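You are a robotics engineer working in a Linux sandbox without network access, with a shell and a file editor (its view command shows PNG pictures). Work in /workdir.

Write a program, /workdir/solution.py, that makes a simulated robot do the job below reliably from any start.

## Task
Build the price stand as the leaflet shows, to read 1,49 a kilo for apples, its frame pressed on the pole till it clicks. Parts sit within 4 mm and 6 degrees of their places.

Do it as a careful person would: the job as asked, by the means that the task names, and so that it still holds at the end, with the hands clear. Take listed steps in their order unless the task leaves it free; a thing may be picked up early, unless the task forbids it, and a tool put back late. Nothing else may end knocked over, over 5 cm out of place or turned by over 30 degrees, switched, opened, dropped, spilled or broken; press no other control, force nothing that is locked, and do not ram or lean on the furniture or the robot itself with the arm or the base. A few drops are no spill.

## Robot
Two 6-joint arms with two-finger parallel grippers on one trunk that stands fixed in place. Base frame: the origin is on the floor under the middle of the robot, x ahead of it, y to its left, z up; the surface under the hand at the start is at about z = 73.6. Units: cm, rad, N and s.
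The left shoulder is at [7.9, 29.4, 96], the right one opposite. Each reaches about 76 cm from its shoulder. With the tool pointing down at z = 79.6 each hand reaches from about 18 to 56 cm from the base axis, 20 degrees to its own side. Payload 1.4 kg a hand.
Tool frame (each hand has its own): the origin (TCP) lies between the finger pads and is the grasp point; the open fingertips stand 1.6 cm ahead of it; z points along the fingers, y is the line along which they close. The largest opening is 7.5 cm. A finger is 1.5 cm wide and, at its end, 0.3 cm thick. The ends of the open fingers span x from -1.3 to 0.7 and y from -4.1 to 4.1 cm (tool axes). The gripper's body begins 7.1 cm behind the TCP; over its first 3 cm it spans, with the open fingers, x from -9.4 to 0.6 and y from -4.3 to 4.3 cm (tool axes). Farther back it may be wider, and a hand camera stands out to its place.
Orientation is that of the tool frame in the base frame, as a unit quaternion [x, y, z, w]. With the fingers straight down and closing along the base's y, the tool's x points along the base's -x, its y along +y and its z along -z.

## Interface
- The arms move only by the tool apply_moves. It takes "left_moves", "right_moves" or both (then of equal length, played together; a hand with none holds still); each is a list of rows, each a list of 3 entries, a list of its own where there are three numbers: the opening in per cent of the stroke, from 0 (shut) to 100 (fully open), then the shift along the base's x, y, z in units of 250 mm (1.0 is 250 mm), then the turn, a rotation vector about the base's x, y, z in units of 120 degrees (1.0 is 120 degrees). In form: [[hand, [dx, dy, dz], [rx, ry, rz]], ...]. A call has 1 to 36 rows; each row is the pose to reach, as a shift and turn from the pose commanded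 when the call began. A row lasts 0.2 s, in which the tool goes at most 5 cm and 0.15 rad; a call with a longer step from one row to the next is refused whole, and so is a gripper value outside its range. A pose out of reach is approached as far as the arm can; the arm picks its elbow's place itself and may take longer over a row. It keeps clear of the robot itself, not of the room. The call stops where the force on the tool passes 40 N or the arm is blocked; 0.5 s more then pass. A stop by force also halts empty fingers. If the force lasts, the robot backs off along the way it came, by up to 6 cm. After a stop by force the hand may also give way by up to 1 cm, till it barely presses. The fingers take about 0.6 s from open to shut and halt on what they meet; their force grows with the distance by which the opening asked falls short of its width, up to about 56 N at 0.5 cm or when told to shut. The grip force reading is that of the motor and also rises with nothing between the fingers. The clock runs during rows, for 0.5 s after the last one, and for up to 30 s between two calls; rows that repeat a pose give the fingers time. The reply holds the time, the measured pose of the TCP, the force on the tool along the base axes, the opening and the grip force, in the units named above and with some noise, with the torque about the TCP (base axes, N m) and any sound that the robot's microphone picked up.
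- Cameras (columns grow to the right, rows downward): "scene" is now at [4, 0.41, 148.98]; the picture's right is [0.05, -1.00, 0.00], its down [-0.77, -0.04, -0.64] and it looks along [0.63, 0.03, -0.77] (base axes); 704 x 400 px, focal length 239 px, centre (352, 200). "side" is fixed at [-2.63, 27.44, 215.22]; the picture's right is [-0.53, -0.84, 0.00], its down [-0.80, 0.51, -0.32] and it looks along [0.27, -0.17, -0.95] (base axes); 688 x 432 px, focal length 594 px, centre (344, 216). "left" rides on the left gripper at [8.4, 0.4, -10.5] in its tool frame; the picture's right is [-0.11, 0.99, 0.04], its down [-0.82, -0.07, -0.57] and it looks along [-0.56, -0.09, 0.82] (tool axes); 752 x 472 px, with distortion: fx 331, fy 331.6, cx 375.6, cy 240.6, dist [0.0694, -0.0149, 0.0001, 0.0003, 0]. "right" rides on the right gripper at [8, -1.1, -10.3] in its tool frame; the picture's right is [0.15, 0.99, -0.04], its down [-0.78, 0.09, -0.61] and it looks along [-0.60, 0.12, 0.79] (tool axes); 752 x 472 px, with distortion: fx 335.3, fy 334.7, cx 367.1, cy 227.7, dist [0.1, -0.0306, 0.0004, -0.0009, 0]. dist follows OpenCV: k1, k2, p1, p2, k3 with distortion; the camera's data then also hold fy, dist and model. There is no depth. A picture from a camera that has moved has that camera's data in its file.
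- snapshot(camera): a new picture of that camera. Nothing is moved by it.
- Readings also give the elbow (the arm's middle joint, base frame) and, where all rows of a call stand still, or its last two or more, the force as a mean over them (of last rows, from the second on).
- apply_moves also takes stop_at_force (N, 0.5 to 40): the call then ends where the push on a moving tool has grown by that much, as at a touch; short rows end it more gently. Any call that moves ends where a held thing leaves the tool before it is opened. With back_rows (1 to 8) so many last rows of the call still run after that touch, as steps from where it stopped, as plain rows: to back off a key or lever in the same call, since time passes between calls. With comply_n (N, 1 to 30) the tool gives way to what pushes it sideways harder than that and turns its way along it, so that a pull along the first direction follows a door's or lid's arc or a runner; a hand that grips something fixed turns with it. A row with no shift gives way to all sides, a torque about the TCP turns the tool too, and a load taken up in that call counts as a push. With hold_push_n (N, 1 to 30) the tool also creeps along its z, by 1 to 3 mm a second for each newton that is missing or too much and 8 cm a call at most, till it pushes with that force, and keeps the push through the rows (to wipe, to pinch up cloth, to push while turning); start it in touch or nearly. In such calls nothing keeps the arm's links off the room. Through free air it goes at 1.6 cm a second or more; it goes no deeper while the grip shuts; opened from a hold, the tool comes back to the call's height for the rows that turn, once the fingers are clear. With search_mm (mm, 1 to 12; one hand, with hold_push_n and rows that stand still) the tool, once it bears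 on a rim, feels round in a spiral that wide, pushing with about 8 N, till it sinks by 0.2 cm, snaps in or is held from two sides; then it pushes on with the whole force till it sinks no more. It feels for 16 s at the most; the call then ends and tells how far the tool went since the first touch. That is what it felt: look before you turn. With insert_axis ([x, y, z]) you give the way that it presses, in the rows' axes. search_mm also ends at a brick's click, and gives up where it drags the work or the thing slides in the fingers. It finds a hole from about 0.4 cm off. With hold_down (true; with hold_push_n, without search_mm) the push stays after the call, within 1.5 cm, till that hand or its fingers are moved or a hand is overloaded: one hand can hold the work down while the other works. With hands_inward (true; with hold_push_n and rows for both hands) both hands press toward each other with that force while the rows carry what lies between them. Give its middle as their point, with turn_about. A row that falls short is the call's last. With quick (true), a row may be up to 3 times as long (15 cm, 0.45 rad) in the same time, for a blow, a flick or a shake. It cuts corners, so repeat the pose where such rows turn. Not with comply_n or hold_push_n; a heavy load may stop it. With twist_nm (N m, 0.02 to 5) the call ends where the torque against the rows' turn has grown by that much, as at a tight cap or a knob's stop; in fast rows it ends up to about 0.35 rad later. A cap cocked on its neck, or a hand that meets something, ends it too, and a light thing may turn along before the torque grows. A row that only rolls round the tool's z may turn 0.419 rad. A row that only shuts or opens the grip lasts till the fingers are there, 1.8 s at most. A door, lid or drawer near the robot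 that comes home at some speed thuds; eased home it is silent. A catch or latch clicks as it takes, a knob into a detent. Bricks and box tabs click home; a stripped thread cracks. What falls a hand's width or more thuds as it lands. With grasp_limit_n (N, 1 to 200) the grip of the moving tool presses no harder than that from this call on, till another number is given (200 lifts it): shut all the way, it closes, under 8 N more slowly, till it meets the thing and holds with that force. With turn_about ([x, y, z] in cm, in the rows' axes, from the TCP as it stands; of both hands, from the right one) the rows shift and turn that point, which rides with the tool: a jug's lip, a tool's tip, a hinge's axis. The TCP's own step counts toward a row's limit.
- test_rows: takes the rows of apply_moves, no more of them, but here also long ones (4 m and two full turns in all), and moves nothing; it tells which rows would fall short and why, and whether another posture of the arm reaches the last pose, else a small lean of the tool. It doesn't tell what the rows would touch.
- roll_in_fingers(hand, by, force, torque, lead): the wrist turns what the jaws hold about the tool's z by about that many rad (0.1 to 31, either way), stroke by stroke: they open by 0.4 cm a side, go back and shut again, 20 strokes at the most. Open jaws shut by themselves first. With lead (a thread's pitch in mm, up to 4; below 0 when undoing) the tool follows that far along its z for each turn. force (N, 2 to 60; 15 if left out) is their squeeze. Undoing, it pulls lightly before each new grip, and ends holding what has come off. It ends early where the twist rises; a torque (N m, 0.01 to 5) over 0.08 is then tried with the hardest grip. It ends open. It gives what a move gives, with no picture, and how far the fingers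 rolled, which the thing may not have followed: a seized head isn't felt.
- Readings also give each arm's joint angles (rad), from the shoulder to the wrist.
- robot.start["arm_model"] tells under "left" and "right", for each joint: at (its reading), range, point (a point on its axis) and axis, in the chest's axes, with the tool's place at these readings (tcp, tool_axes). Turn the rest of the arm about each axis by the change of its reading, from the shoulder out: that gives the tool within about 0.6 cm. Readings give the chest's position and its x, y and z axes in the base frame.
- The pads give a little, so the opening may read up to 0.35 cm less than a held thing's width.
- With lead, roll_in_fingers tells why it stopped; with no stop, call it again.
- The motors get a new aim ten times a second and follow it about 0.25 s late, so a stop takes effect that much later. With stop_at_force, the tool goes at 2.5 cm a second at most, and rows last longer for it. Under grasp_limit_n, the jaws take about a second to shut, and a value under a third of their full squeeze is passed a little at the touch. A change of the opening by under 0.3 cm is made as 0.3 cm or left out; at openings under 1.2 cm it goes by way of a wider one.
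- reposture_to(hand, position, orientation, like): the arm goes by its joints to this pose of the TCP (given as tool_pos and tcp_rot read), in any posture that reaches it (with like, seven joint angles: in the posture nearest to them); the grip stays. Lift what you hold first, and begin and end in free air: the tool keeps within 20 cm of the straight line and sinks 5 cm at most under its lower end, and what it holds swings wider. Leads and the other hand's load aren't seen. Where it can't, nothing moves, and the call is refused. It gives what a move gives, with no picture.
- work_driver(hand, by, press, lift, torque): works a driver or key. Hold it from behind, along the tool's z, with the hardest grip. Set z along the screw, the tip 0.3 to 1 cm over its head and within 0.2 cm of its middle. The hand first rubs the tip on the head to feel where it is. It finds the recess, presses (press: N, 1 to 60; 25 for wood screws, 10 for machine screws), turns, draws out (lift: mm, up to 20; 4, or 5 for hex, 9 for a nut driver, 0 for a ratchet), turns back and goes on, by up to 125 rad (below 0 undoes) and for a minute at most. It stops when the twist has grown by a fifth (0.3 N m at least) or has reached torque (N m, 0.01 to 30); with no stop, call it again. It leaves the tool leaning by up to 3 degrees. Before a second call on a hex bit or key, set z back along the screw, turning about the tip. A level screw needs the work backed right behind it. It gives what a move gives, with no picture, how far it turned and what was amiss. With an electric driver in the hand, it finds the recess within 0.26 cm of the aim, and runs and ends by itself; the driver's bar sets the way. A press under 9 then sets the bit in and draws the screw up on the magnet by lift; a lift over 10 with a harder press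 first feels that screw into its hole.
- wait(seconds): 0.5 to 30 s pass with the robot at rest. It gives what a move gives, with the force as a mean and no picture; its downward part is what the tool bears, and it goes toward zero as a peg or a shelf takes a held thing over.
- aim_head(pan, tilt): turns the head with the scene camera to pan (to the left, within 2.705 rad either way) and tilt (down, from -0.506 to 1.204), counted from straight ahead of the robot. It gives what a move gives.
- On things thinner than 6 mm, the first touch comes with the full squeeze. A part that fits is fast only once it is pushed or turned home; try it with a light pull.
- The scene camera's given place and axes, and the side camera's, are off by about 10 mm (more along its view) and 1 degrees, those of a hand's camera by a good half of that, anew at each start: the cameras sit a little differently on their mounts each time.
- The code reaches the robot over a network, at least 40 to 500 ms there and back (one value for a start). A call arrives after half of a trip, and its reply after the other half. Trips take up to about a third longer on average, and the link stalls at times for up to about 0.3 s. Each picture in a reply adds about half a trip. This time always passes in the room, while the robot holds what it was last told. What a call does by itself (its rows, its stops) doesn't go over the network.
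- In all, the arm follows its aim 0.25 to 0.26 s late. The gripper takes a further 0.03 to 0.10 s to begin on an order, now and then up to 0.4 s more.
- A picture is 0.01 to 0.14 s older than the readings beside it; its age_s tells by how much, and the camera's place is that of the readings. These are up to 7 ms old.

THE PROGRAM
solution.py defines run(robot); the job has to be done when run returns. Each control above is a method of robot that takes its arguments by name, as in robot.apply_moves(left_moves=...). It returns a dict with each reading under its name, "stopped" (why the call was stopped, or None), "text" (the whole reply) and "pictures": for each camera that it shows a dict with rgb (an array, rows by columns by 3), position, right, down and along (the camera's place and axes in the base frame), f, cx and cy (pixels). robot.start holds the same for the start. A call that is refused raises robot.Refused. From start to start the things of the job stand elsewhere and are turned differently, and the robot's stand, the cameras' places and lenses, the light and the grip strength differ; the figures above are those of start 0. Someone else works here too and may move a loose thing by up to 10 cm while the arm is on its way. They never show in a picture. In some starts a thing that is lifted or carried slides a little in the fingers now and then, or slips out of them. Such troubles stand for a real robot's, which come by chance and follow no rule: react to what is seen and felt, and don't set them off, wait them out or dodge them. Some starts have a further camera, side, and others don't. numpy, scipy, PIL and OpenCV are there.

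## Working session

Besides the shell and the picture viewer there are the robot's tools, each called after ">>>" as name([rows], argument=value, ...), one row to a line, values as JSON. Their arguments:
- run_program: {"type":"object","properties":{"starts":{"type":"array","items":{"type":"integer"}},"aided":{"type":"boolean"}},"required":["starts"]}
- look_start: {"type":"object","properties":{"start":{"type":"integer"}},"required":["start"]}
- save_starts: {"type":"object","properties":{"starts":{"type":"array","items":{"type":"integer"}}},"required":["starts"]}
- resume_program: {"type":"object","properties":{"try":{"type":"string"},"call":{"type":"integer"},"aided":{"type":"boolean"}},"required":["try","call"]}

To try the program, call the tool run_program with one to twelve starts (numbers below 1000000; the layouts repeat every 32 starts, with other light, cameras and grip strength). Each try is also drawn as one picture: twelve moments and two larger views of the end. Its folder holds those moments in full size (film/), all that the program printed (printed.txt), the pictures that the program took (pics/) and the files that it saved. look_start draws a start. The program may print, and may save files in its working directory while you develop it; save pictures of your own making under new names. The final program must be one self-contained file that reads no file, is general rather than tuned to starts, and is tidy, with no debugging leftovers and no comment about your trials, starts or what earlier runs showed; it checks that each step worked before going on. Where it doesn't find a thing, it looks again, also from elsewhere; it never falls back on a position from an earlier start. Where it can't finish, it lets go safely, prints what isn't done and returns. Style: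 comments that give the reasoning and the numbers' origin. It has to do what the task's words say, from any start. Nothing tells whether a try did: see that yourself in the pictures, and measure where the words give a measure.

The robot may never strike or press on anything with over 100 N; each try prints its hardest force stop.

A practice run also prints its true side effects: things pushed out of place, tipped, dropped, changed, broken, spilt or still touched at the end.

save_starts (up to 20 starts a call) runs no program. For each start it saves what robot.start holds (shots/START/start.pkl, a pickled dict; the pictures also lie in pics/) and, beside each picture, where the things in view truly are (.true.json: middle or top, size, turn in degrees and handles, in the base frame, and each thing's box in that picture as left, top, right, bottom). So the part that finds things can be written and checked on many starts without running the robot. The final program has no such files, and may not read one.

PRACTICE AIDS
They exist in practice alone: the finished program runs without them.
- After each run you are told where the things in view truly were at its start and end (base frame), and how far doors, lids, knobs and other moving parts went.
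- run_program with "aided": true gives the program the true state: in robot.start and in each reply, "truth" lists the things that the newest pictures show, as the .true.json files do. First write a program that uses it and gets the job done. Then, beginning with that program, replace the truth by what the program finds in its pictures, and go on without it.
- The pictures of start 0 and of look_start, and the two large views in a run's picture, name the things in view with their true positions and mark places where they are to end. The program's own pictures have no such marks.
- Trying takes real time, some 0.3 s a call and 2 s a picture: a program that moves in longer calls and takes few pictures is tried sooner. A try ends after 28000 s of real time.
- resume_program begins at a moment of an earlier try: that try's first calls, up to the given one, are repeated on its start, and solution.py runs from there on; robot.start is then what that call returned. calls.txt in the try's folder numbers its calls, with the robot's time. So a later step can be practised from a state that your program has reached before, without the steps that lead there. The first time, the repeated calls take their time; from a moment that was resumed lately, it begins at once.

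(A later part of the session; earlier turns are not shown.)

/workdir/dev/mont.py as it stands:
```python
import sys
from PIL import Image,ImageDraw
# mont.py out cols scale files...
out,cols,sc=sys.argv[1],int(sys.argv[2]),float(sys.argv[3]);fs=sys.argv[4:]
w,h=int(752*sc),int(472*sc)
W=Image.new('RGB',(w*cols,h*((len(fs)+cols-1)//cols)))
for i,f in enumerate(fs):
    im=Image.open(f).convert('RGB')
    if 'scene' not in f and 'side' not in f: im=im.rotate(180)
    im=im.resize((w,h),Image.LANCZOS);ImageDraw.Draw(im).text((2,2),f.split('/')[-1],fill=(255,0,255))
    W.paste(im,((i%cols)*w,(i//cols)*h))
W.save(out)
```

>>> run_program(starts=[858,859,860,861,862,863,864,865,866,867])

```text
start 858: the program ran to its end; ended at 898 s after 349 calls; force stops 0; side effects: none; picture: runs/093_start858/film.png
truly, at the start (base frame, cm): price stand foot middle [34.3, -1.9, 76.4], turned -10.0 degrees; square pole middle [52.3, 16.7, 79.9], turned 71.0 degrees; figure one tile middle [29.5, -28.6, 78.6], turned -94.0 degrees; figure four tile middle [36.8, -29.1, 78.6], turned -94.0 degrees; figure nine tile middle [30.5, -15.0, 78.6], turned -94.0 degrees; kilo tile middle [37.8, -15.5, 78.6], turned -94.0 degrees; apple card middle [58.4, 26.6, 81.7], turned -101.0 degrees; price frame middle [34.3, 20.8, 75.9], turned -35.0 degrees; figure six tile middle [37.3, -22.3, 78.6], turned -94.0 degrees; figure seven tile middle [30.0, -21.8, 78.6], turned -94.0 degrees; tile rack middle [33.6, -22.0, 76.2], turned -94.0 degrees; leaflet middle [65.9, -16.0, 88.2], turned -92.0 degrees; parts board middle [53.7, 24.7, 76.5], turned -101.0 degrees
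truly, at the end (base frame, cm): price stand foot middle [34.3, -1.9, 76.4], turned -10.0 degrees; square pole middle [34.3, -1.9, 79.7], turned -10.0 degrees; figure one tile middle [35.0, 4.6, 87.7], turned -100.0 degrees; figure four tile middle [34.2, 0.4, 87.7], turned -100.0 degrees; figure nine tile middle [33.5, -3.9, 87.7], turned -100.0 degrees; kilo tile middle [32.7, -8.2, 87.7], turned -100.0 degrees; apple card middle [34.5, -1.9, 90.8], turned -100.0 degrees; price frame middle [34.3, -1.9, 85.8], turned -100.0 degrees; figure seven tile middle [30.0, -21.7, 78.6], turned -94.0 degrees; figure six tile middle [37.5, -22.3, 78.6], turned -95.0 degrees; tile rack middle [33.8, -22.0, 76.2], turned -95.0 degrees
Trouble with the card: the card doesn't go in
The price stand is built.

start 859: the program ran to its end; ended at 867 s after 368 calls; force stops 0; side effects: none; picture: runs/093_start859/film.png
truly, at the start (base frame, cm): price stand foot middle [57.8, 8.3, 76.2], turned 93.0 degrees; square pole middle [52.2, 20.1, 79.7], turned 105.0 degrees; figure one tile middle [47.0, -27.9, 78.4], turned -85.0 degrees; figure four tile middle [54.3, -27.2, 78.4], turned -85.0 degrees; figure nine tile middle [45.7, -14.3, 78.4], turned -85.0 degrees; kilo tile middle [53.0, -13.6, 78.4], turned -85.0 degrees; apple card middle [53.1, 34.3, 81.6], turned -76.0 degrees; price frame middle [40.2, 40.1, 76.6], turned -22.0 degrees; parts board middle [49.6, 30.5, 76.3], turned -76.0 degrees; figure seven tile middle [46.3, -21.1, 78.4], turned -85.0 degrees; tile rack middle [50.0, -20.8, 76.0], turned -85.0 degrees; figure six tile middle [53.6, -20.4, 78.4], turned -85.0 degrees
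truly, at the end (base frame, cm): price stand foot middle [34.5, -3.7, 76.2], turned 45.0 degrees; square pole middle [34.5, -3.8, 79.5], turned 45.0 degrees; figure one tile middle [29.6, 0.5, 87.5], turned -45.0 degrees; figure four tile middle [32.6, -2.5, 87.5], turned -45.0 degrees; figure nine tile middle [35.7, -5.6, 87.5], turned -45.0 degrees; kilo tile middle [38.8, -8.7, 87.5], turned -45.0 degrees; apple card middle [34.8, -3.5, 90.7], turned -45.0 degrees; price frame middle [34.5, -3.8, 85.6], turned -45.0 degrees; parts board middle [49.7, 30.5, 76.3], turned -76.0 degrees
Trouble with the frame: the frame didn't come up as it should
Trouble with the frame: the left arm was stopped (stopped in row 11 (left hand): the held thing left the tool; the commanded pose is now the measured one)
The price stand is built.

start 860: the program ran to its end; ended at 745 s after 300 calls; force stops 0; side effects: none; picture: runs/093_start860/film.png
truly, at the start (base frame, cm): price stand foot middle [37.5, 8.4, 75.1], turned 11.0 degrees; square pole middle [41.3, 20.2, 78.6], turned 69.0 degrees; figure one tile middle [49.3, -28.9, 77.3], turned -46.0 degrees; figure four tile middle [54.5, -23.9, 77.3], turned -46.0 degrees; figure nine tile middle [39.9, -19.3, 77.3], turned -46.0 degrees; kilo tile middle [45.1, -14.3, 77.3], turned -46.0 degrees; apple card middle [50.0, 31.1, 80.4], turned -111.0 degrees; price frame middle [37.3, 36.4, 75.3], turned 11.0 degrees; figure seven tile middle [44.6, -24.1, 77.3], turned -46.0 degrees; figure six tile middle [49.8, -19.1, 77.3], turned -46.0 degrees; tile rack middle [47.2, -21.6, 74.9], turned -46.0 degrees; parts board middle [45.1, 30.0, 75.2], turned -111.0 degrees; leaflet middle [67.7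, 12.1, 86.9], turned -89.0 degrees
truly, at the end (base frame, cm): price stand foot middle [29.2, 2.5, 75.1], turned -115.0 degrees; square pole middle [29.2, 2.5, 78.4], turned 65.0 degrees; figure one tile middle [23.1, 4.7, 86.2], turned -25.0 degrees; figure four tile middle [27.0, 3.0, 86.2], turned -25.0 degrees; figure nine tile middle [30.8, 1.1, 86.2], turned -25.0 degrees; kilo tile middle [34.7, -0.7, 86.2], turned -25.0 degrees; apple card middle [29.3, 2.9, 89.3], turned -25.0 degrees; price frame middle [29.2, 2.5, 84.4], turned -25.0 degrees; parts board middle [45.1, 30.0, 75.2], turned -111.0 degrees; figure seven tile middle [44.6, -24.2, 77.3], turned -46.0 degrees
The price stand is built.

start 861: the program ran to its end; ended at 774 s after 301 calls; force stops 0; side effects: none; picture: runs/093_start861/film.png
truly, at the start (base frame, cm): price stand foot middle [41.4, -11.5, 75.3], turned -19.0 degrees; square pole middle [48.9, 9.4, 79.0], turned 106.0 degrees; figure one tile middle [45.3, -39.4, 77.6], turned -42.0 degrees; figure four tile middle [50.6, -33.6, 77.6], turned -42.0 degrees; figure nine tile middle [34.3, -29.8, 77.6], turned -42.0 degrees; kilo tile middle [39.9, -23.6, 77.6], turned -42.0 degrees; apple card middle [51.3, 24.4, 81.0], turned -82.0 degrees; price frame middle [38.3, 23.9, 75.5], turned 42.0 degrees; figure seven tile middle [39.7, -34.7, 77.6], turned -42.0 degrees; figure six tile middle [45.3, -28.5, 77.6], turned -42.0 degrees; tile rack middle [42.5, -31.6, 75.1], turned -42.0 degrees; parts board middle [47.2, 20.8, 75.4], turned -82.0 degrees
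truly, at the end (base frame, cm): price stand foot middle [32.3, -3.7, 75.3], turned -45.0 degrees; square pole middle [32.3, -3.7, 78.8], turned 46.0 degrees; figure one tile middle [26.9, 0.7, 87.3], turned -44.0 degrees; figure four tile middle [30.2, -2.5, 87.3], turned -44.0 degrees; figure nine tile middle [33.5, -5.8, 87.3], turned -44.0 degrees; kilo tile middle [36.8, -9.0, 87.3], turned -44.0 degrees; apple card middle [32.5, -3.6, 90.7], turned -44.0 degrees; price frame middle [32.3, -3.7, 85.3], turned -44.0 degrees; figure seven tile middle [40.0, -34.5, 77.6], turned -42.0 degrees; tile rack middle [42.6, -31.6, 75.1], turned -42.0 degrees; figure six tile middle [45.4, -28.5, 77.6], turned -42.0 degrees
The price stand is built.

start 862: the program ran to its end; ended at 1112 s after 380 calls; force stops 1, the hardest at 40 N; side effects: none; picture: runs/093_start862/film.png
truly, at the start (base frame, cm): price stand foot middle [48.9, 5.5, 76.6], turned -101.0 degrees; square pole middle [57.9, 24.0, 80.4], turned 105.0 degrees; figure one tile middle [45.8, -26.8, 78.9], turned -71.0 degrees; figure four tile middle [53.4, -24.1, 78.9], turned -71.0 degrees; figure nine tile middle [40.9, -12.6, 78.9], turned -71.0 degrees; kilo tile middle [48.8, -9.9, 78.9], turned -71.0 degrees; apple card middle [60.5, 39.3, 82.4], turned -82.0 degrees; price frame middle [46.4, 27.9, 76.7], turned -20.0 degrees; figure seven tile middle [43.4, -19.7, 78.9], turned -71.0 degrees; figure six tile middle [51.2, -17.0, 78.9], turned -71.0 degrees; tile rack middle [47.2, -18.4, 76.3], turned -71.0 degrees
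truly, at the end (base frame, cm): price stand foot middle [35.0, 2.3, 76.6], turned 175.0 degrees; square pole middle [35.1, 2.3, 80.2], turned -5.0 degrees; figure one tile middle [27.9, 2.5, 88.9], turned -6.0 degrees; figure four tile middle [32.6, 2.0, 88.9], turned -6.0 degrees; figure nine tile middle [37.4, 1.4, 88.9], turned -6.0 degrees; kilo tile middle [42.1, 1.0, 88.9], turned -6.0 degrees; apple card middle [60.5, 39.3, 82.4], turned -82.0 degrees; price frame middle [35.1, 2.3, 86.8], turned -6.0 degrees; figure seven tile middle [43.5, -19.7, 78.9], turned -71.0 degrees; parts board middle [56.3, 35.6, 76.7], turned -82.0 degrees
Trouble with the foot: the foot can't be seen where expected
Trouble with the tile kilo: the right arm was stopped (stopped in row 2 (right hand): the force on the tool passed its limit at 40 N (the readings are from after the stop); the commanded pose is now the measured one)
Check: the tile kilo sits 1.0 cm too high
Trouble with the tile kilo: the tile kilo can't be found
Trouble with the tile kilo: the tile kilo can't be found
Trouble with the tile kilo: the tile kilo can't be found
Trouble with the tile kilo: the tile kilo can't be found
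Trouble with the tile kilo: the tile kilo can't be found
Trouble with the tile kilo: the tile kilo can't be found
Trouble with the tile kilo: the tile kilo can't be found
Trouble with the tile kilo: the tile kilo can't be found
Not done: tile kilo, card, check

start 863: the program ran to its end; ended at 776 s after 324 calls; force stops 0; side effects: none; picture: runs/093_start863/film.png
truly, at the start (base frame, cm): price stand foot middle [58.0, -5.4, 75.6], turned 124.0 degrees; square pole middle [55.2, 16.5, 79.5], turned 106.0 degrees; figure one tile middle [47.3, -35.4, 78.0], turned -88.0 degrees; figure four tile middle [55.4, -35.2, 78.0], turned -88.0 degrees; figure nine tile middle [46.8, -20.5, 78.0], turned -88.0 degrees; kilo tile middle [55.1, -20.2, 78.0], turned -88.0 degrees; apple card middle [53.6, 32.0, 81.5], turned -67.0 degrees; price frame middle [40.8, 16.8, 75.7], turned 56.0 degrees; parts board middle [50.6, 27.3, 75.8], turned -67.0 degrees; figure seven tile middle [47.1, -27.9, 78.0], turned -88.0 degrees; tile rack middle [51.1, -27.8, 75.4], turned -88.0 degrees; figure six tile middle [55.4, -27.7, 78.0], turned -88.0 degrees
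truly, at the end (base frame, cm): price stand foot middle [33.4, -8.1, 75.6], turned -154.0 degrees; square pole middle [33.4, -8.1, 79.3], turned 26.0 degrees; figure one tile middle [29.8, -2.0, 88.1], turned -64.0 degrees; figure four tile middle [31.8, -6.2, 88.1], turned -64.0 degrees; figure nine tile middle [33.9, -10.5, 88.1], turned -64.0 degrees; kilo tile middle [36.0, -14.8, 88.1], turned -64.0 degrees; apple card middle [33.7, -8.0, 91.5], turned -64.0 degrees; price frame middle [33.4, -8.1, 86.0], turned -64.0 degrees; figure seven tile middle [47.2, -27.9, 78.0], turned -88.0 degrees
The price stand is built.

start 864: the program ran to its end; ended at 990 s after 375 calls; force stops 0; side effects: none; picture: runs/093_start864/film.png
truly, at the start (base frame, cm): price stand foot middle [42.3, 10.0, 75.1], turned -28.0 degrees; square pole middle [40.8, 26.0, 78.7], turned -90.0 degrees; figure one tile middle [43.0, -27.5, 77.4], turned -76.0 degrees; figure four tile middle [50.2, -25.8, 77.4], turned -76.0 degrees; figure nine tile middle [39.7, -14.1, 77.4], turned -76.0 degrees; kilo tile middle [48.1, -11.6, 77.4], turned -85.0 degrees; apple card middle [44.3, 40.0, 80.6], turned -87.0 degrees; price frame middle [35.9, 45.5, 75.6], turned -48.0 degrees; figure seven tile middle [41.3, -20.8, 77.4], turned -76.0 degrees; parts board middle [40.2, 36.9, 75.2], turned -87.0 degrees; tile rack middle [45.0, -19.9, 74.9], turned -76.0 degrees; figure six tile middle [48.6, -19.0, 77.4], turned -76.0 degrees; leaflet middle [66.5, 15.3, 86.9], turned -84.0 degrees
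truly, at the end (base frame, cm): price stand foot middle [28.9, 3.2, 75.1], turned 136.0 degrees; square pole middle [28.9, 3.2, 78.5], turned 46.0 degrees; figure one tile middle [23.8, 7.4, 86.6], turned -44.0 degrees; figure four tile middle [26.9, 4.4, 86.6], turned -44.0 degrees; figure nine tile middle [30.1, 1.3, 86.6], turned -44.0 degrees; kilo tile middle [33.3, -1.7, 86.6], turned -44.0 degrees; apple card middle [29.1, 3.3, 89.8], turned -44.0 degrees; price frame middle [28.9, 3.2, 84.7], turned -44.0 degrees; parts board middle [40.2, 36.9, 75.2], turned -87.0 degrees; figure seven tile middle [39.6, -21.9, 77.4], turned -69.0 degrees
Trouble with the pole: the left arm was stopped (stopped in row 10 (left hand): the held thing left the tool; the commanded pose is now the measured one)
Trouble with the pole: the pole can't be seen where expected
Trouble with the frame: the left arm was stopped (stopped in row 7 (left hand): the held thing left the tool; the commanded pose is now the measured one)
The price stand is built.

start 865: the program ran to its end; ended at 832 s after 304 calls; force stops 0; side effects: none; picture: runs/093_start865/film.png
truly, at the start (base frame, cm): price stand foot middle [41.2, -0.3, 75.6], turned -21.0 degrees; square pole middle [50.9, 9.6, 79.3], turned -167.0 degrees; figure one tile middle [44.2, -22.6, 77.9], turned -99.0 degrees; figure four tile middle [49.5, -37.9, 77.9], turned -99.0 degrees; figure nine tile middle [52.8, -24.6, 77.9], turned 79.0 degrees; kilo tile middle [41.9, -36.7, 77.9], turned 81.0 degrees; apple card middle [54.3, 24.1, 81.2], turned -86.0 degrees; price frame middle [40.2, 25.8, 75.8], turned -130.0 degrees; figure seven tile middle [43.1, -29.6, 77.9], turned -99.0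 degrees; tile rack middle [46.9, -30.2, 75.4], turned -99.0 degrees; figure six tile middle [50.7, -30.9, 77.9], turned -99.0 degrees; parts board middle [50.1, 20.8, 75.7], turned -86.0 degrees
truly, at the end (base frame, cm): price stand foot middle [30.0, -2.4, 75.6], turned -25.0 degrees; square pole middle [30.0, -2.4, 79.1], turned 64.0 degrees; figure one tile middle [23.7, 0.2, 87.5], turned -27.0 degrees; figure four tile middle [27.7, -1.8, 87.5], turned -27.0 degrees; figure nine tile middle [31.8, -3.9, 87.5], turned -27.0 degrees; kilo tile middle [35.9, -6.0, 87.5], turned -27.0 degrees; apple card middle [30.2, -2.2, 90.8], turned -27.0 degrees; price frame middle [30.0, -2.4, 85.5], turned -27.0 degrees; figure seven tile middle [43.1, -29.6, 77.9], turned -99.0 degrees; figure six tile middle [50.7, -30.9, 77.9], turned -99.0 degrees; tile rack middle [46.9, -30.2, 75.4], turned -99.0 degrees
The price stand is built.

start 866: the program ran to its end; ended at 805 s after 319 calls; force stops 0; side effects: none; picture: runs/093_start866/film.png
truly, at the start (base frame, cm): price stand foot middle [39.6, 0.3, 74.8], turned 159.0 degrees; square pole middle [46.9, 14.8, 78.5], turned 0.0 degrees; figure one tile middle [50.6, -28.0, 77.1], turned -54.0 degrees; figure four tile middle [57.1, -23.2, 77.1], turned -54.0 degrees; figure nine tile middle [42.1, -16.2, 77.1], turned -54.0 degrees; kilo tile middle [48.6, -11.5, 77.1], turned -54.0 degrees; apple card middle [49.5, 29.5, 80.5], turned -85.0 degrees; price frame middle [37.5, 33.6, 75.1], turned 15.0 degrees; parts board middle [45.9, 26.1, 74.9], turned -85.0 degrees; figure six tile middle [52.9, -17.4, 77.1], turned -54.0 degrees; figure seven tile middle [46.3, -22.1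, 77.1], turned -54.0 degrees; tile rack middle [49.5, -19.8, 74.6], turned -54.0 degrees; leaflet middle [73.7, 16.5, 86.4], turned -103.0 degrees
truly, at the end (base frame, cm): price stand foot middle [31.5, -5.1, 74.8], turned 134.0 degrees; square pole middle [31.5, -5.1, 78.3], turned -45.0 degrees; figure one tile middle [26.2, -0.6, 86.8], turned -45.0 degrees; figure four tile middle [29.5, -3.8, 86.8], turned -45.0 degrees; figure nine tile middle [32.7, -7.0, 86.8], turned -45.0 degrees; kilo tile middle [36.0, -10.3, 86.8], turned -45.0 degrees; apple card middle [31.8, -4.9, 90.1], turned -45.0 degrees; price frame middle [31.5, -5.1, 84.8], turned -45.0 degrees
The price stand is built.

start 867: the program ran to its end; ended at 794 s after 325 calls; force stops 0; side effects: none; picture: runs/093_start867/film.png
truly, at the start (base frame, cm): price stand foot middle [52.3, 3.5, 75.7], turned -58.0 degrees; square pole middle [52.4, 18.4, 79.4], turned -83.0 degrees; figure one tile middle [46.9, -29.2, 78.0], turned -69.0 degrees; figure four tile middle [54.4, -26.4, 78.0], turned -69.0 degrees; figure nine tile middle [41.9, -15.8, 78.0], turned -69.0 degrees; kilo tile middle [49.3, -13.1, 78.0], turned -69.0 degrees; apple card middle [55.0, 33.0, 81.3], turned -83.0 degrees; price frame middle [42.4, 37.0, 76.1], turned 51.0 degrees; figure seven tile middle [44.4, -22.5, 78.0], turned -69.0 degrees; figure six tile middle [51.9, -19.7, 78.0], turned -69.0 degrees; tile rack middle [48.0, -21.2, 75.5], turned -69.0 degrees; parts board middle [51.0, 29.5, 75.8], turned -83.0 degrees
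truly, at the end (base frame, cm): price stand foot middle [31.2, 0.4, 75.7], turned -45.0 degrees; square pole middle [31.2, 0.4, 79.2], turned -134.0 degrees; figure one tile middle [26.0, 4.8, 87.5], turned -44.0 degrees; figure four tile middle [29.2, 1.7, 87.5], turned -44.0 degrees; figure nine tile middle [32.4, -1.5, 87.5], turned -44.0 degrees; kilo tile middle [35.7, -4.7, 87.5], turned -44.0 degrees; apple card middle [31.4, 0.6, 90.9], turned -44.0 degrees; price frame middle [31.2, 0.4, 85.6], turned -44.0 degrees; figure seven tile middle [44.5, -22.5, 78.0], turned -70.0 degrees
The price stand is built.
```

```bash
cd /workdir && grep -n "aim_head" runs/093_start862/calls.txt | head -5; sed -n 232,275p runs/093_start862/calls.txt | tr '\n' ';'; python3 - <<'EOF'
import glob
d='/workdir/runs/093_start862'
files=sorted((f for f in glob.glob(d+'/pics/*.png') if not f.split('/')[-1].startswith('000_')),key=lambda f:int(f.split('/')[-1].split('_')[0]))
calls=[int(l.split()[0]) for l in open(d+'/calls.txt') if 'snapshot' in l]
print(len(files),len(calls))
print([(c,f.split('/')[-1]) for c,f in zip(calls[::-1],files[::-1]) if 235<c<300][::-1])
EOF
```

```text
5:5 14.7 s aim_head
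15:15 80.8 s aim_head
268:268 707.7 s aim_head
288:288 793.9 s aim_head
301:301 840.4 s aim_head
232 615.9 s apply_moves;233 616.1 s snapshot;234 616.4 s snapshot;235 622.9 s apply_moves;236 626.3 s apply_moves;237 626.5 s snapshot;238 630.2 s apply_moves;239 630.5 s snapshot;240 633.7 s apply_moves;241 633.9 s snapshot;242 636.5 s apply_moves;243 637.4 s apply_moves;244 640.0 s apply_moves;245 640.2 s snapshot;246 645.1 s apply_moves;247 650.6 s apply_moves;248 650.8 s snapshot;249 651.2 s snapshot;250 657.5 s apply_moves;251 657.7 s snapshot;252 658.0 s snapshot;253 661.1 s apply_moves;254 669.1 s apply_moves;255 677.1 s apply_moves;256 679.1 s apply_moves;257 679.3 s snapshot;258 679.7 s snapshot;259 685.9 s apply_moves;260 687.3 s apply_moves;261 688.2 s apply_moves;262 689.2 s apply_moves;263 690.1 s reposture_to;264 691.3 s reposture_to;265 696.7 s apply_moves;266 699.6 s apply_moves;267 706.4 s apply_moves;268 707.7 s aim_head;269 707.9 s snapshot;270 718.9 s apply_moves;271 719.1 s snapshot;272 728.5 s apply_moves;273 734.7 s apply_moves;274 734.9 s snapshot;275 744.7 s apply_moves;140 140
[(237, '272_right.png'), (239, '274_right.png'), (241, '276_right.png'), (245, '280_right.png'), (248, '284_right.png'), (249, '285_left.png'), (251, '287_right.png'), (252, '288_left.png'), (257, '293_right.png'), (258, '294_left.png'), (269, '306_scene.png'), (271, '308_right.png'), (274, '311_left.png'), (277, '315_left.png'), (279, '317_left.png'), (283, '321_right.png'), (285, '323_right.png'), (289, '328_scene.png'), (291, '330_right.png'), (293, '332_right.png'), (295, '334_right.png'), (297, '336_right.png'), (299, '338_right.png')]
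```

```bash
cd /workdir && cat src/b_arm.py
```

```text
# ------------------------------------------------------------------ the arms
# Link lengths and joint ranges are those of robot.start["arm_model"], counted
# from the upright arm: base turn, shoulder, elbow, wrist pitch, yaw and roll.

SHOULDER = {"left": vec(6, 30, 96), "right": vec(6, -30, 96)}
UPPER, FORE, CRANK = 26.4, np.hypot(6, 24.5), np.arctan2(6, 24.5)
WRIST, TCP = 7.4, vec(4.4, 0, 16.63)
LOWEST = vec(-2.0, -1.536, CRANK + 0.2, -1.536, -1.536, -2.059)
HIGHEST = vec(2.0, 2.059, 3.054, 1.536, 1.536, 2.059)
STROKE = 7.5
DOWN, QUARTERS = ry(np.pi), rz(np.arange(4) * np.pi / 2)
# Each joint is a spring with dry friction: it rests about LAG short of its aim,
# and cannot step less than STICK. SPRING is its stiffness in N cm per rad.
LAG = vec(0.01, 0.031, 0.021, 0.025, 0.021, 0.016)
STICK = 0.004
SPRING = vec(8000, 8000, 8000, 1000, 1000, 1000)
# The readings are the motors'. By the cameras, a link trails its motor by FLEX of
# the motor's own lag, and by PLAY where gravity doesn't take the backlash up.
FLEX, PLAY = 0.07, vec(0.0025, 0, 0, 0.001, 0.0015, 0.0015)
# What the readings may be off by, at the tool; measured against the cameras.
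READING = vec(0.6, 0.6, 0.6, 0.04, 0.04, 0.04)
# Most of that stems from fixed offsets, about this large, of the six joints, the
# tool and the arm's foot. SCATTER is the rest, which changes with the posture.
OFFSETS = np.r_[0.01, 0.01, 0.01, 0.02, 0.02, 0.02, READING / 4, 0.4, 0.4, 0.4]
SCATTER = vec(0.3, 0.3, 0.3, 0.008, 0.008, 0.008)


class Trouble(Exception):
    """A step did not work; the text tells why."""


def links(side, q):
    """Poses of upper arm, forearm, wrist link and tool."""
    a, b, c, d, e, f = np.moveaxis(q, -1, 0)
    upper = shift(*SHOULDER[side]) @ rz(a) @ shift(2, 0, 0) @ ry(b)
    fore = upper @ shift(0, 0, UPPER) @ ry(c)
    wrist = fore @ shift(-6, 0, 24.5) @ ry(d)
    return upper, fore, wrist, wrist @ shift(0, 0, WRIST) @ rx(e) @ rz(f) @ shift(*TCP)


def forward(side, q):
    return links(side, q)[3]


def inverse(side, M, offsets=0, least_bend=0):
    """Joint angles for a tool pose, and their slack: how far they stay from the
    joints' ends and from the stretched arm, in cm of the tool's way."""
    x, y, z = np.moveaxis(M[..., :3, 3] - M[..., :3, :3] @ TCP - SHOULDER[side], -1, 0)
    a = np.arctan2(y, x)
    N = rz(-a) @ M
    pitch = np.arctan2(N[..., 0, 2], N[..., 2, 2]) % (2 * np.pi)
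    out, up = np.hypot(x, y) - 2 - WRIST * np.sin(pitch), z - WRIST * np.cos(pitch)
    bend = np.arccos(np.clip((out ** 2 + up ** 2 - UPPER ** 2 - FORE ** 2) / (2 * UPPER * FORE), -1, np.cos(least_bend)))
    b = np.arctan2(out, up) - np.arctan2(FORE * np.sin(bend), UPPER + FORE * np.cos(bend))
    q = np.stack([a, b, bend + CRANK, pitch - b - bend - CRANK, -np.arcsin(np.clip(N[..., 1, 2], -1, 1)),
                  np.arctan2(N[..., 1, 0], N[..., 1, 1])], axis=-1) - offsets
    room = 20 * (np.minimum(q - LOWEST, HIGHEST - q) - LAG)
    room[..., 2] = np.minimum(UPPER + FORE - 0.3 - np.hypot(out, up), 20 * (HIGHEST[2] - q[..., 2]))
    return q, room.min(-1)


def friction(q):
    """The shoulder's friction grows with the arm's leverage on it."""
    return vec(1, 0.65 + 0.63 * max(np.sin(q[1]), -0.2), 1, 1, 1, 1)


def finger_corners(width):
    """One finger as two convex pieces, measured in the hand camera's pictures:
    x, thickness behind the pad and z in the tool's axes."""
    waist = [[0.76, 0, -1.4], [0.76, 0.62, -1.4], [-2.9, 0, -1.4], [-2.9, 0.4, -1.4]]
    tip = [[x, y, 1.57] for x in (-0.55, 0.55) for y in (0, 0.28)] + [[-1.8, 0, 0.15], [-1.8, 0.3, 0.15]]
    root = [[0.92, 2.1, -5.1], [0.8, 2.4, -7], [0.8, 0, -7], [-6.6, 0, -7], [-6.6, 1.5, -7]]
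    return [np.array(piece + waist) + [0, width / 2, 0] for piece in (tip, root)]


# Balls (x, y, z, radius) that cover the links, sized from the head camera's
# pictures with up to 1 cm to spare. A finger's y counts from its pad.
SHOULDER_BALL = [[2, 0, 0, 5.8]]
LINK_BALLS = [[[0, 0, 13, 5], [0, 0, 20, 5.5]],
              [[-2, 0, 0, 7.5], [-6, 0, 7, 5.5], [-6, 0, 13, 5], [-6, 0, 19, 5]],
              [[0, 0, 0, 5.5], [0, 0, WRIST, 5], [-4.3, 0, WRIST, 5.2]]]
BODY_BALLS = [[-4.4, 0, -13, 4.5]] + [[x, y, -9.6, 3.2] for x in (-1.8, -7) for y in (-2, 2)]
CAMERA_BALLS = [[8.5, 0, -11.7, 2.7]] + [[x, 0, -12.2, 0.8] for x in (3.7, 0.9, 2.3, 5.1)]      # with its stalk
FINGER_BALLS = [[0.3, 0.1, 1.35, 0.27], [-0.35, 0.1, 1.35, 0.27], [0.3, 0.15, 0.5, 0.35], [-1.1, 0.1, 0.5, 0.35],
                [0.3, 0.25, -0.6, 0.4], [-0.9, 0.2, -0.6, 0.4], [-2, 0.2, -0.6, 0.4],
                [0.3, 0.45, -2, 0.55], [-1.2, 0.4, -2, 0.55], [-2.7, 0.4, -2, 0.55], [-4, 0.5, -2, 0.55],
                [0, 0.8, -3.6, 0.85], [-1.7, 0.7, -3.6, 0.85], [-3.5, 0.6, -3.6, 0.85], [-5.5, 0.8, -3.6, 0.85],
                [-0.4, 1.3, -5.7, 1.3], [-2.8, 1.2, -5.7, 1.3], [-5, 1.1, -5.7, 1.3], [-7.5, 1.1, -5.7, 1.2],
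                [-0.8, 1.2, -8, 1.7], [-4.2, 1.2, -8, 1.7], [-7.5, 1.2, -8, 1.7]]


def placed(M, balls):
    balls = np.asarray(balls, float)
    centres = apply(M, balls[:, :3])
    return np.concatenate([centres, np.broadcast_to(balls[:, 3:], centres.shape[:-1] + (1,))], axis=-1)


class Arm:
    """One arm: what it was told, where it reads to be and where it truly is."""

    def __init__(self, robot, side):
        self.robot, self.side = robot, side
        self.aim, self.opening = self.motors(robot.start), STROKE
        self.read(robot.start)
        self.lag = np.array([-LAG, LAG])    # for moving down and up; learned as it goes
        self.mount = self.given_mount = inv(forward(side, self.q)) @ camera_pose(robot.start["pictures"][side])
        self.forget()
        self.held, self.in_hand = None, None    # a part's name, and its pose in the tool's axes
        self.grasp = None                   # the tool's planned pose in that part's axes
        self.firm = None                    # the opening at which it was gripped
        self.load = 0                       # that part's weight, N
        self.setbacks = 0                   # the troubles since it was gripped
        self.view = None                    # its camera's last picture
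        self.other = None                   # the other arm
        self.heard = ""                     # the sounds during its moves since the last grasp

    def forget(self):
        """Takes the readings for true again."""
        self.foot, self.offsets = np.eye(4), np.zeros(6)
        self.error = self.usual = np.eye(4)     # the tool's own offset, in this posture and on the whole
        self.checked = None                     # the read pose at which the true one was last seen
        self.sightings = []                     # joint angles, and what they told of the offsets

    def snapshot(self):
        self.view = View(self.robot.snapshot(camera=self.side)["pictures"][self.side])
        return self.view

    def motors(self, reply):
        R = Rotation.from_quat(reply[self.side + "_tcp_rot"]).as_matrix()
        return inverse(self.side, pose(R, reply[self.side + "_tool_pos"]))[0]

    def read(self, reply):
        lead = self.aim - self.motors(reply)
        self.q = self.aim - (1 + FLEX) * lead - PLAY * np.clip(1.5 * lead / LAG, -1, 1)
        self.width = reply[self.side + "_width"]

    def true(self, q):
        return self.foot @ forward(self.side, q + self.offsets) @ self.error

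    @property
    def tool(self):
        return self.true(self.q)

    @property
    def camera(self):
        return self.tool @ self.mount

    @property
    def doubt(self):
        """How much of the readings' error may be new since it was last seen."""
        if self.checked is None:
            return 2.0      # at first the things' places are as unsure
        distance, angle = apart(self.checked, forward(self.side, self.q))
        return min(0.2 + distance / 25 + angle / 0.8, 1.0)

    def seen_at(self, camera, checked):
        """Notes where pictures put the hand's camera. If that was checked against
        other things, the fixed offsets are fitted anew to all postures so far."""
        tool, read = camera @ inv(self.mount), forward(self.side, self.q)
        if checked:
            joints = twist(inv(read) @ forward(self.side, self.q + 1e-4 * np.eye(6))).T / 1e-4
            rows = np.c_[np.c_[joints, np.eye(6), adjoint(inv(read))[:, :3]] * OFFSETS, twist(inv(read) @ tool)]
            self.sightings = [s for s in self.sightings if norm(s[0] - self.q) > 0.3] + [(self.q, rows / SCATTER[:, None])]
            rows = np.vstack([rows for _, rows in self.sightings] + [np.eye(15, 16)])
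            fitted = OFFSETS * np.linalg.lstsq(rows[:, :-1], rows[:, -1], rcond=None)[0]
            self.offsets, self.usual, self.foot, self.checked = fitted[:6], untwist(fitted[6:12]), shift(*fitted[12:]), read
        self.error = inv(self.foot @ forward(self.side, self.q + self.offsets)) @ tool

    def squared(self):
        """The held part's pose in the tool, put flat between the pads."""
        off = inv(self.in_hand @ self.grasp)
        return inv(self.grasp @ shift(off[0, 3], 0, off[2, 3]) @ ry(np.arctan2(off[0, 2], off[2, 2])))

    def joints(self, tool):
        """The elbow stays a little bent, so the tool falls short of a pose too far out."""
        return inverse(self.side, inv(self.foot) @ tool @ inv(self.error), self.offsets, (LOWEST + LAG + self.offsets)[2] - CRANK)

    def hand(self, tool, width, load=()):
        """The hand's balls at a tool pose, with those of a load in the tool's axes."""
        parts = [placed(tool, [*BODY_BALLS, *CAMERA_BALLS, *load])]
        parts += [placed(tool @ shift(0, s * width / 2, 0), np.array(FINGER_BALLS) * [1, s, 1, 1]) for s in (1, -1)]
        return np.concatenate(parts, axis=-2)

    def balls(self, q, width, load=()):
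        """Nine balls for the links, seven for the hand's body, then the rest."""
        *arm, tool = (self.foot @ M for M in links(self.side, q + self.offsets))
        parts = [placed(M, balls) for M, balls in zip(arm, LINK_BALLS)]
        return np.concatenate(parts + [self.hand(tool @ self.error, width, load)], axis=-2)

    def send(self, aims):
        """Plays joint aims as rows, split where they would be too long."""
        aims = np.clip(aims, LOWEST + 0.003, HIGHEST - 0.003)
        while len(aims):
            rows = [self.aim]
            for aim in aims:
                distance, angle = apart(forward(self.side, rows[-1]), forward(self.side, aim))
                rows += list(np.linspace(rows[-1], aim, int(max(distance / 4.2, angle / 0.13)) + 2)[1:])
            start, goals = forward(self.side, self.aim), forward(self.side, np.array(rows[1:37]))
            shifts, turns = (goals - start)[:, :3, 3] / 25, twist(goals @ inv(start))[:, 3:] / rad(120)
            moves = [[100 * self.opening / STROKE, s.tolist(), t.tolist()] for s, t in zip(shifts, turns)]
            reply = self.robot.apply_moves(**{self.side + "_moves": moves})
            self.aim, aims = rows[:37][-1], rows[37:]
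            self.heard += str(reply.get("heard", ""))
            self.read(reply)
            if reply["stopped"] or "out of reach" in reply["text"] or reply[self.side + "_joint angles"][3] < CRANK:
                short = reply["stopped"] or np.abs(self.aim - self.q).max() > 0.2
                self.reset(reply)
                self.other.reset(reply)
                if short:
                    raise Trouble(f"the {self.side} arm was stopped ({reply['stopped'] or 'out of reach'})")

    def reset(self, reply):
        """A stop, or a row that falls short, changes the poses from which both
        arms' rows count. So the present pose is commanded outright. An elbow that
        is bent the wrong way only comes back by way of the straight arm."""
        aims = [np.clip(self.motors(reply), LOWEST + 0.01, HIGHEST - 0.01)]
        if reply[self.side + "_joint angles"][3] < CRANK:
            base, shoulder, _, *wrist = aims[0]
            aims = [vec(base, shoulder - 0.1, CRANK + bend, *wrist) for bend in (0, 0.25)]
        for self.aim in aims:
            M = forward(self.side, self.aim)
            with contextlib.suppress(self.robot.Refused):
                reply = self.robot.reposture_to(hand=self.side, position=M[:3, 3].tolist(), like=reply[self.side + "_joint angles"],
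                                                orientation=Rotation.from_matrix(M[:3, :3]).as_quat().tolist())
        self.read(reply)

    def bend(self, q, force):
        """How far the aims must lead for the tool to push upward with that force."""
        levers = (forward(self.side, q + 1e-4 * np.eye(6)) - forward(self.side, q))[:, 2, 3] / 1e-4
        return (1 + FLEX) * force * levers / SPRING

    def skid(self):
        """Which way the held part's lower end slides for each cm that the arm is
        sent on after that has touched down, since the wrist gives most."""
        way = ((self.true(self.q + self.bend(self.q, 0.1)) - self.tool) @ self.in_hand)[:3, 3]
        return way / way[2] - UP

    def follow(self, path, free=True):
        """Takes the joints along a path. Each aim leads by its joint's lag, and a
        joint with next to nothing to do is left stuck. A move through free air
        shows the lags anew."""
        aims, at, way = [], self.q.copy(), np.zeros(6, int)
        lag = self.lag * friction(at)
        lead = np.clip(self.aim - at - self.bend(at, self.load), *(0.7 * lag + 0.3 * lag[::-1]))
        for q in path:
            moves = np.abs(q - at) > 0.75 * STICK
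            rising = (q > at).astype(int)
            extra = 0.2 * (2 * rising - 1) * np.abs(self.bend(q, self.load))    # a load adds friction
            lead = np.where(moves, self.lag[rising, range(6)] * friction(q) + extra, lead)
            if not aims:    # take up the slack first, so that all joints start together
                aims.append(at + 0.8 * lead + self.bend(at, self.load))
            at, way = np.where(moves, q, at), np.where(moves, 2 * rising - 1, way)
            aims.append(at + lead + self.bend(q, self.load))
        self.send(aims + aims[-1:])
        if free and apart(forward(self.side, self.q), forward(self.side, at))[0] > 3:
            raise Trouble(f"the {self.side} arm didn't get where it was sent")
        if free and self.load < 3:
            for j in np.flatnonzero(way):
                self.lag[int(way[j] > 0), j] += 0.25 * np.clip(at[j] - self.q[j], -0.015, 0.015)
            self.lag = np.clip(self.lag, [-1.7 * LAG, 0.4 * LAG], [-0.4 * LAG, 1.7 * LAG])

    def press(self, force):
        """Pushes straight down with that force and lets up again."""
        bend, lag = self.bend(self.q, -force), self.lag * friction(self.q)
        lead = np.where(np.abs(bend) > STICK, lag[(bend > 0).astype(int), range(6)], lag.mean(0))
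        self.send([self.q + lead + share * bend for share in (0, 0.25, 0.5, 0.75, 1, 1, 1, 1, 0.5)]
                  + [self.q + lag.mean(0)] * 2)

    def travel(self, corners):
        """Goes straight in joint space from corner to corner, easing in and out."""
        path = []
        for a, b in zip([self.q] + corners, corners):
            poses = forward(self.side, np.linspace(a, b, 9))
            distance, angle = apart(poses[:-1], poses[1:])
            n = int(np.maximum(distance / 2.5, angle / 0.09).sum()) + 2
            path += [a + (b - a) * (1 - np.cos(np.pi * k / n)) / 2 for k in range(1, n + 1)]
        self.follow(path)
        if self.doubt > 0.9:
            self.error = self.usual

    def trace(self, corners, step, free=False):
        """Moves the true tool along straight lines from pose to pose. It pauses at
        each, since the trailing joints would cut the corner."""
        path, slack = self.joints(np.array([M for a, b in zip([self.tool] + corners, corners)
                                            for M in [*straight(a, b, step), b, b, b]][:-3]))
        if slack[-1] < -0.8:
            raise Trouble(f"the {self.side} hand can't reach that far")
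        self.follow(path, free)

    def line(self, *corners, step=1.0):
        """Straight moves through free air."""
        self.trace(list(corners), step, free=True)

    def settle(self, tool, tolerance, at=np.eye(4)):
        """Brings the tool within a tolerance: three lengths and three angles, of
        the pose `at` that rides on it. Stuck joints stay put exactly, so each try
        moves only the set of joints that promises the least miss, counting 2 mrad
        of scatter for every joint that moves."""
        for _ in range(5):
            back = inv(self.tool @ at)
            miss = twist(back @ tool @ at) / tolerance
            if norm(miss) < 1:
                return
            J = (twist(back @ self.true(self.q + 1e-4 * np.eye(6)) @ at) / tolerance).T / 1e-4
            options = [(miss @ miss, np.zeros(6))]
            for chosen in map(np.array, itertools.product((False, True), repeat=6)):
                step = np.zeros(6)
                step[chosen] = np.linalg.lstsq(J[:, chosen], miss, rcond=None)[0]
                inside = (self.q + step > LOWEST + LAG) & (self.q + step < HIGHEST - LAG)
                if np.all((np.abs(step) > STICK)[chosen]) and np.all(inside[chosen]):
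                    options.append((np.sum((J @ step - miss) ** 2) + np.sum((0.002 * J[:, chosen]) ** 2), step))
            step = min(options, key=FIRST)[1]
            if not step.any():
                return
            before, goal = self.tool, self.true(self.q + step)
            self.follow([self.q + step])
            if apart(before, goal)[0] > 0.6 + 3 * apart(before, self.tool)[0]:      # something is in the way
                return

    def grip(self, opening):
        self.opening = float(np.clip(opening, 0, STROKE))
        self.follow([self.q])
        self.send([self.aim])       # the fingers may begin late; a row that is theirs alone waits for them


def camera_pose(picture):
    U, _, V = np.linalg.svd(np.stack([picture[k] for k in ("right", "down", "along")], axis=1))
    return pose(U @ V, picture["position"])
```

```bash
cd /workdir && P=runs/093_start862/pics; python3 dev/mont.py pics/m.png 2 1 $P/287_right.png $P/288_left.png $P/293_right.png $P/294_left.png $P/308_right.png $P/306_scene.png; sed -n 253,267p runs/093_start862/calls.txt | cut -c1-200; head -c 600 runs/093_start862/calls.txt
```

```text
253 661.1 s apply_moves
254 669.1 s apply_moves
255 677.1 s apply_moves
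256 679.1 s apply_moves
257 679.3 s snapshot
258 679.7 s snapshot
259 685.9 s apply_moves
260 687.3 s apply_moves
261 688.2 s apply_moves
262 689.2 s apply_moves
263 690.1 s reposture_to
264 691.3 s reposture_to
265 696.7 s apply_moves
266 699.6 s apply_moves
267 706.4 s apply_moves
1 5.3 s apply_moves
2 10.9 s apply_moves
3 11.2 s snapshot
4 12.5 s snapshot
5 14.7 s aim_head
6 15.0 s snapshot
7 25.6 s apply_moves
8 25.9 s snapshot
9 32.2 s apply_moves
10 32.4 s snapshot
11 66.7 s apply_moves
12 71.1 s apply_moves
13 71.4 s snapshot
14 79.5 s apply_moves
15 80.8 s aim_head
16 81.0 s snapshot
17 118.2 s apply_moves
18 118.5 s snapshot
19 121.8 s apply_moves
20 122.1 s snapshot
21 124.8 s apply_moves
22 125.0 s snapshot
23 126.9 s apply_moves
24 128.3 s apply_moves
25 129.6 s apply_moves
26 130.6 s apply_moves
27 133.9 s apply_moves
28 134.1 s snapshot
29 136.2 s apply_move
```

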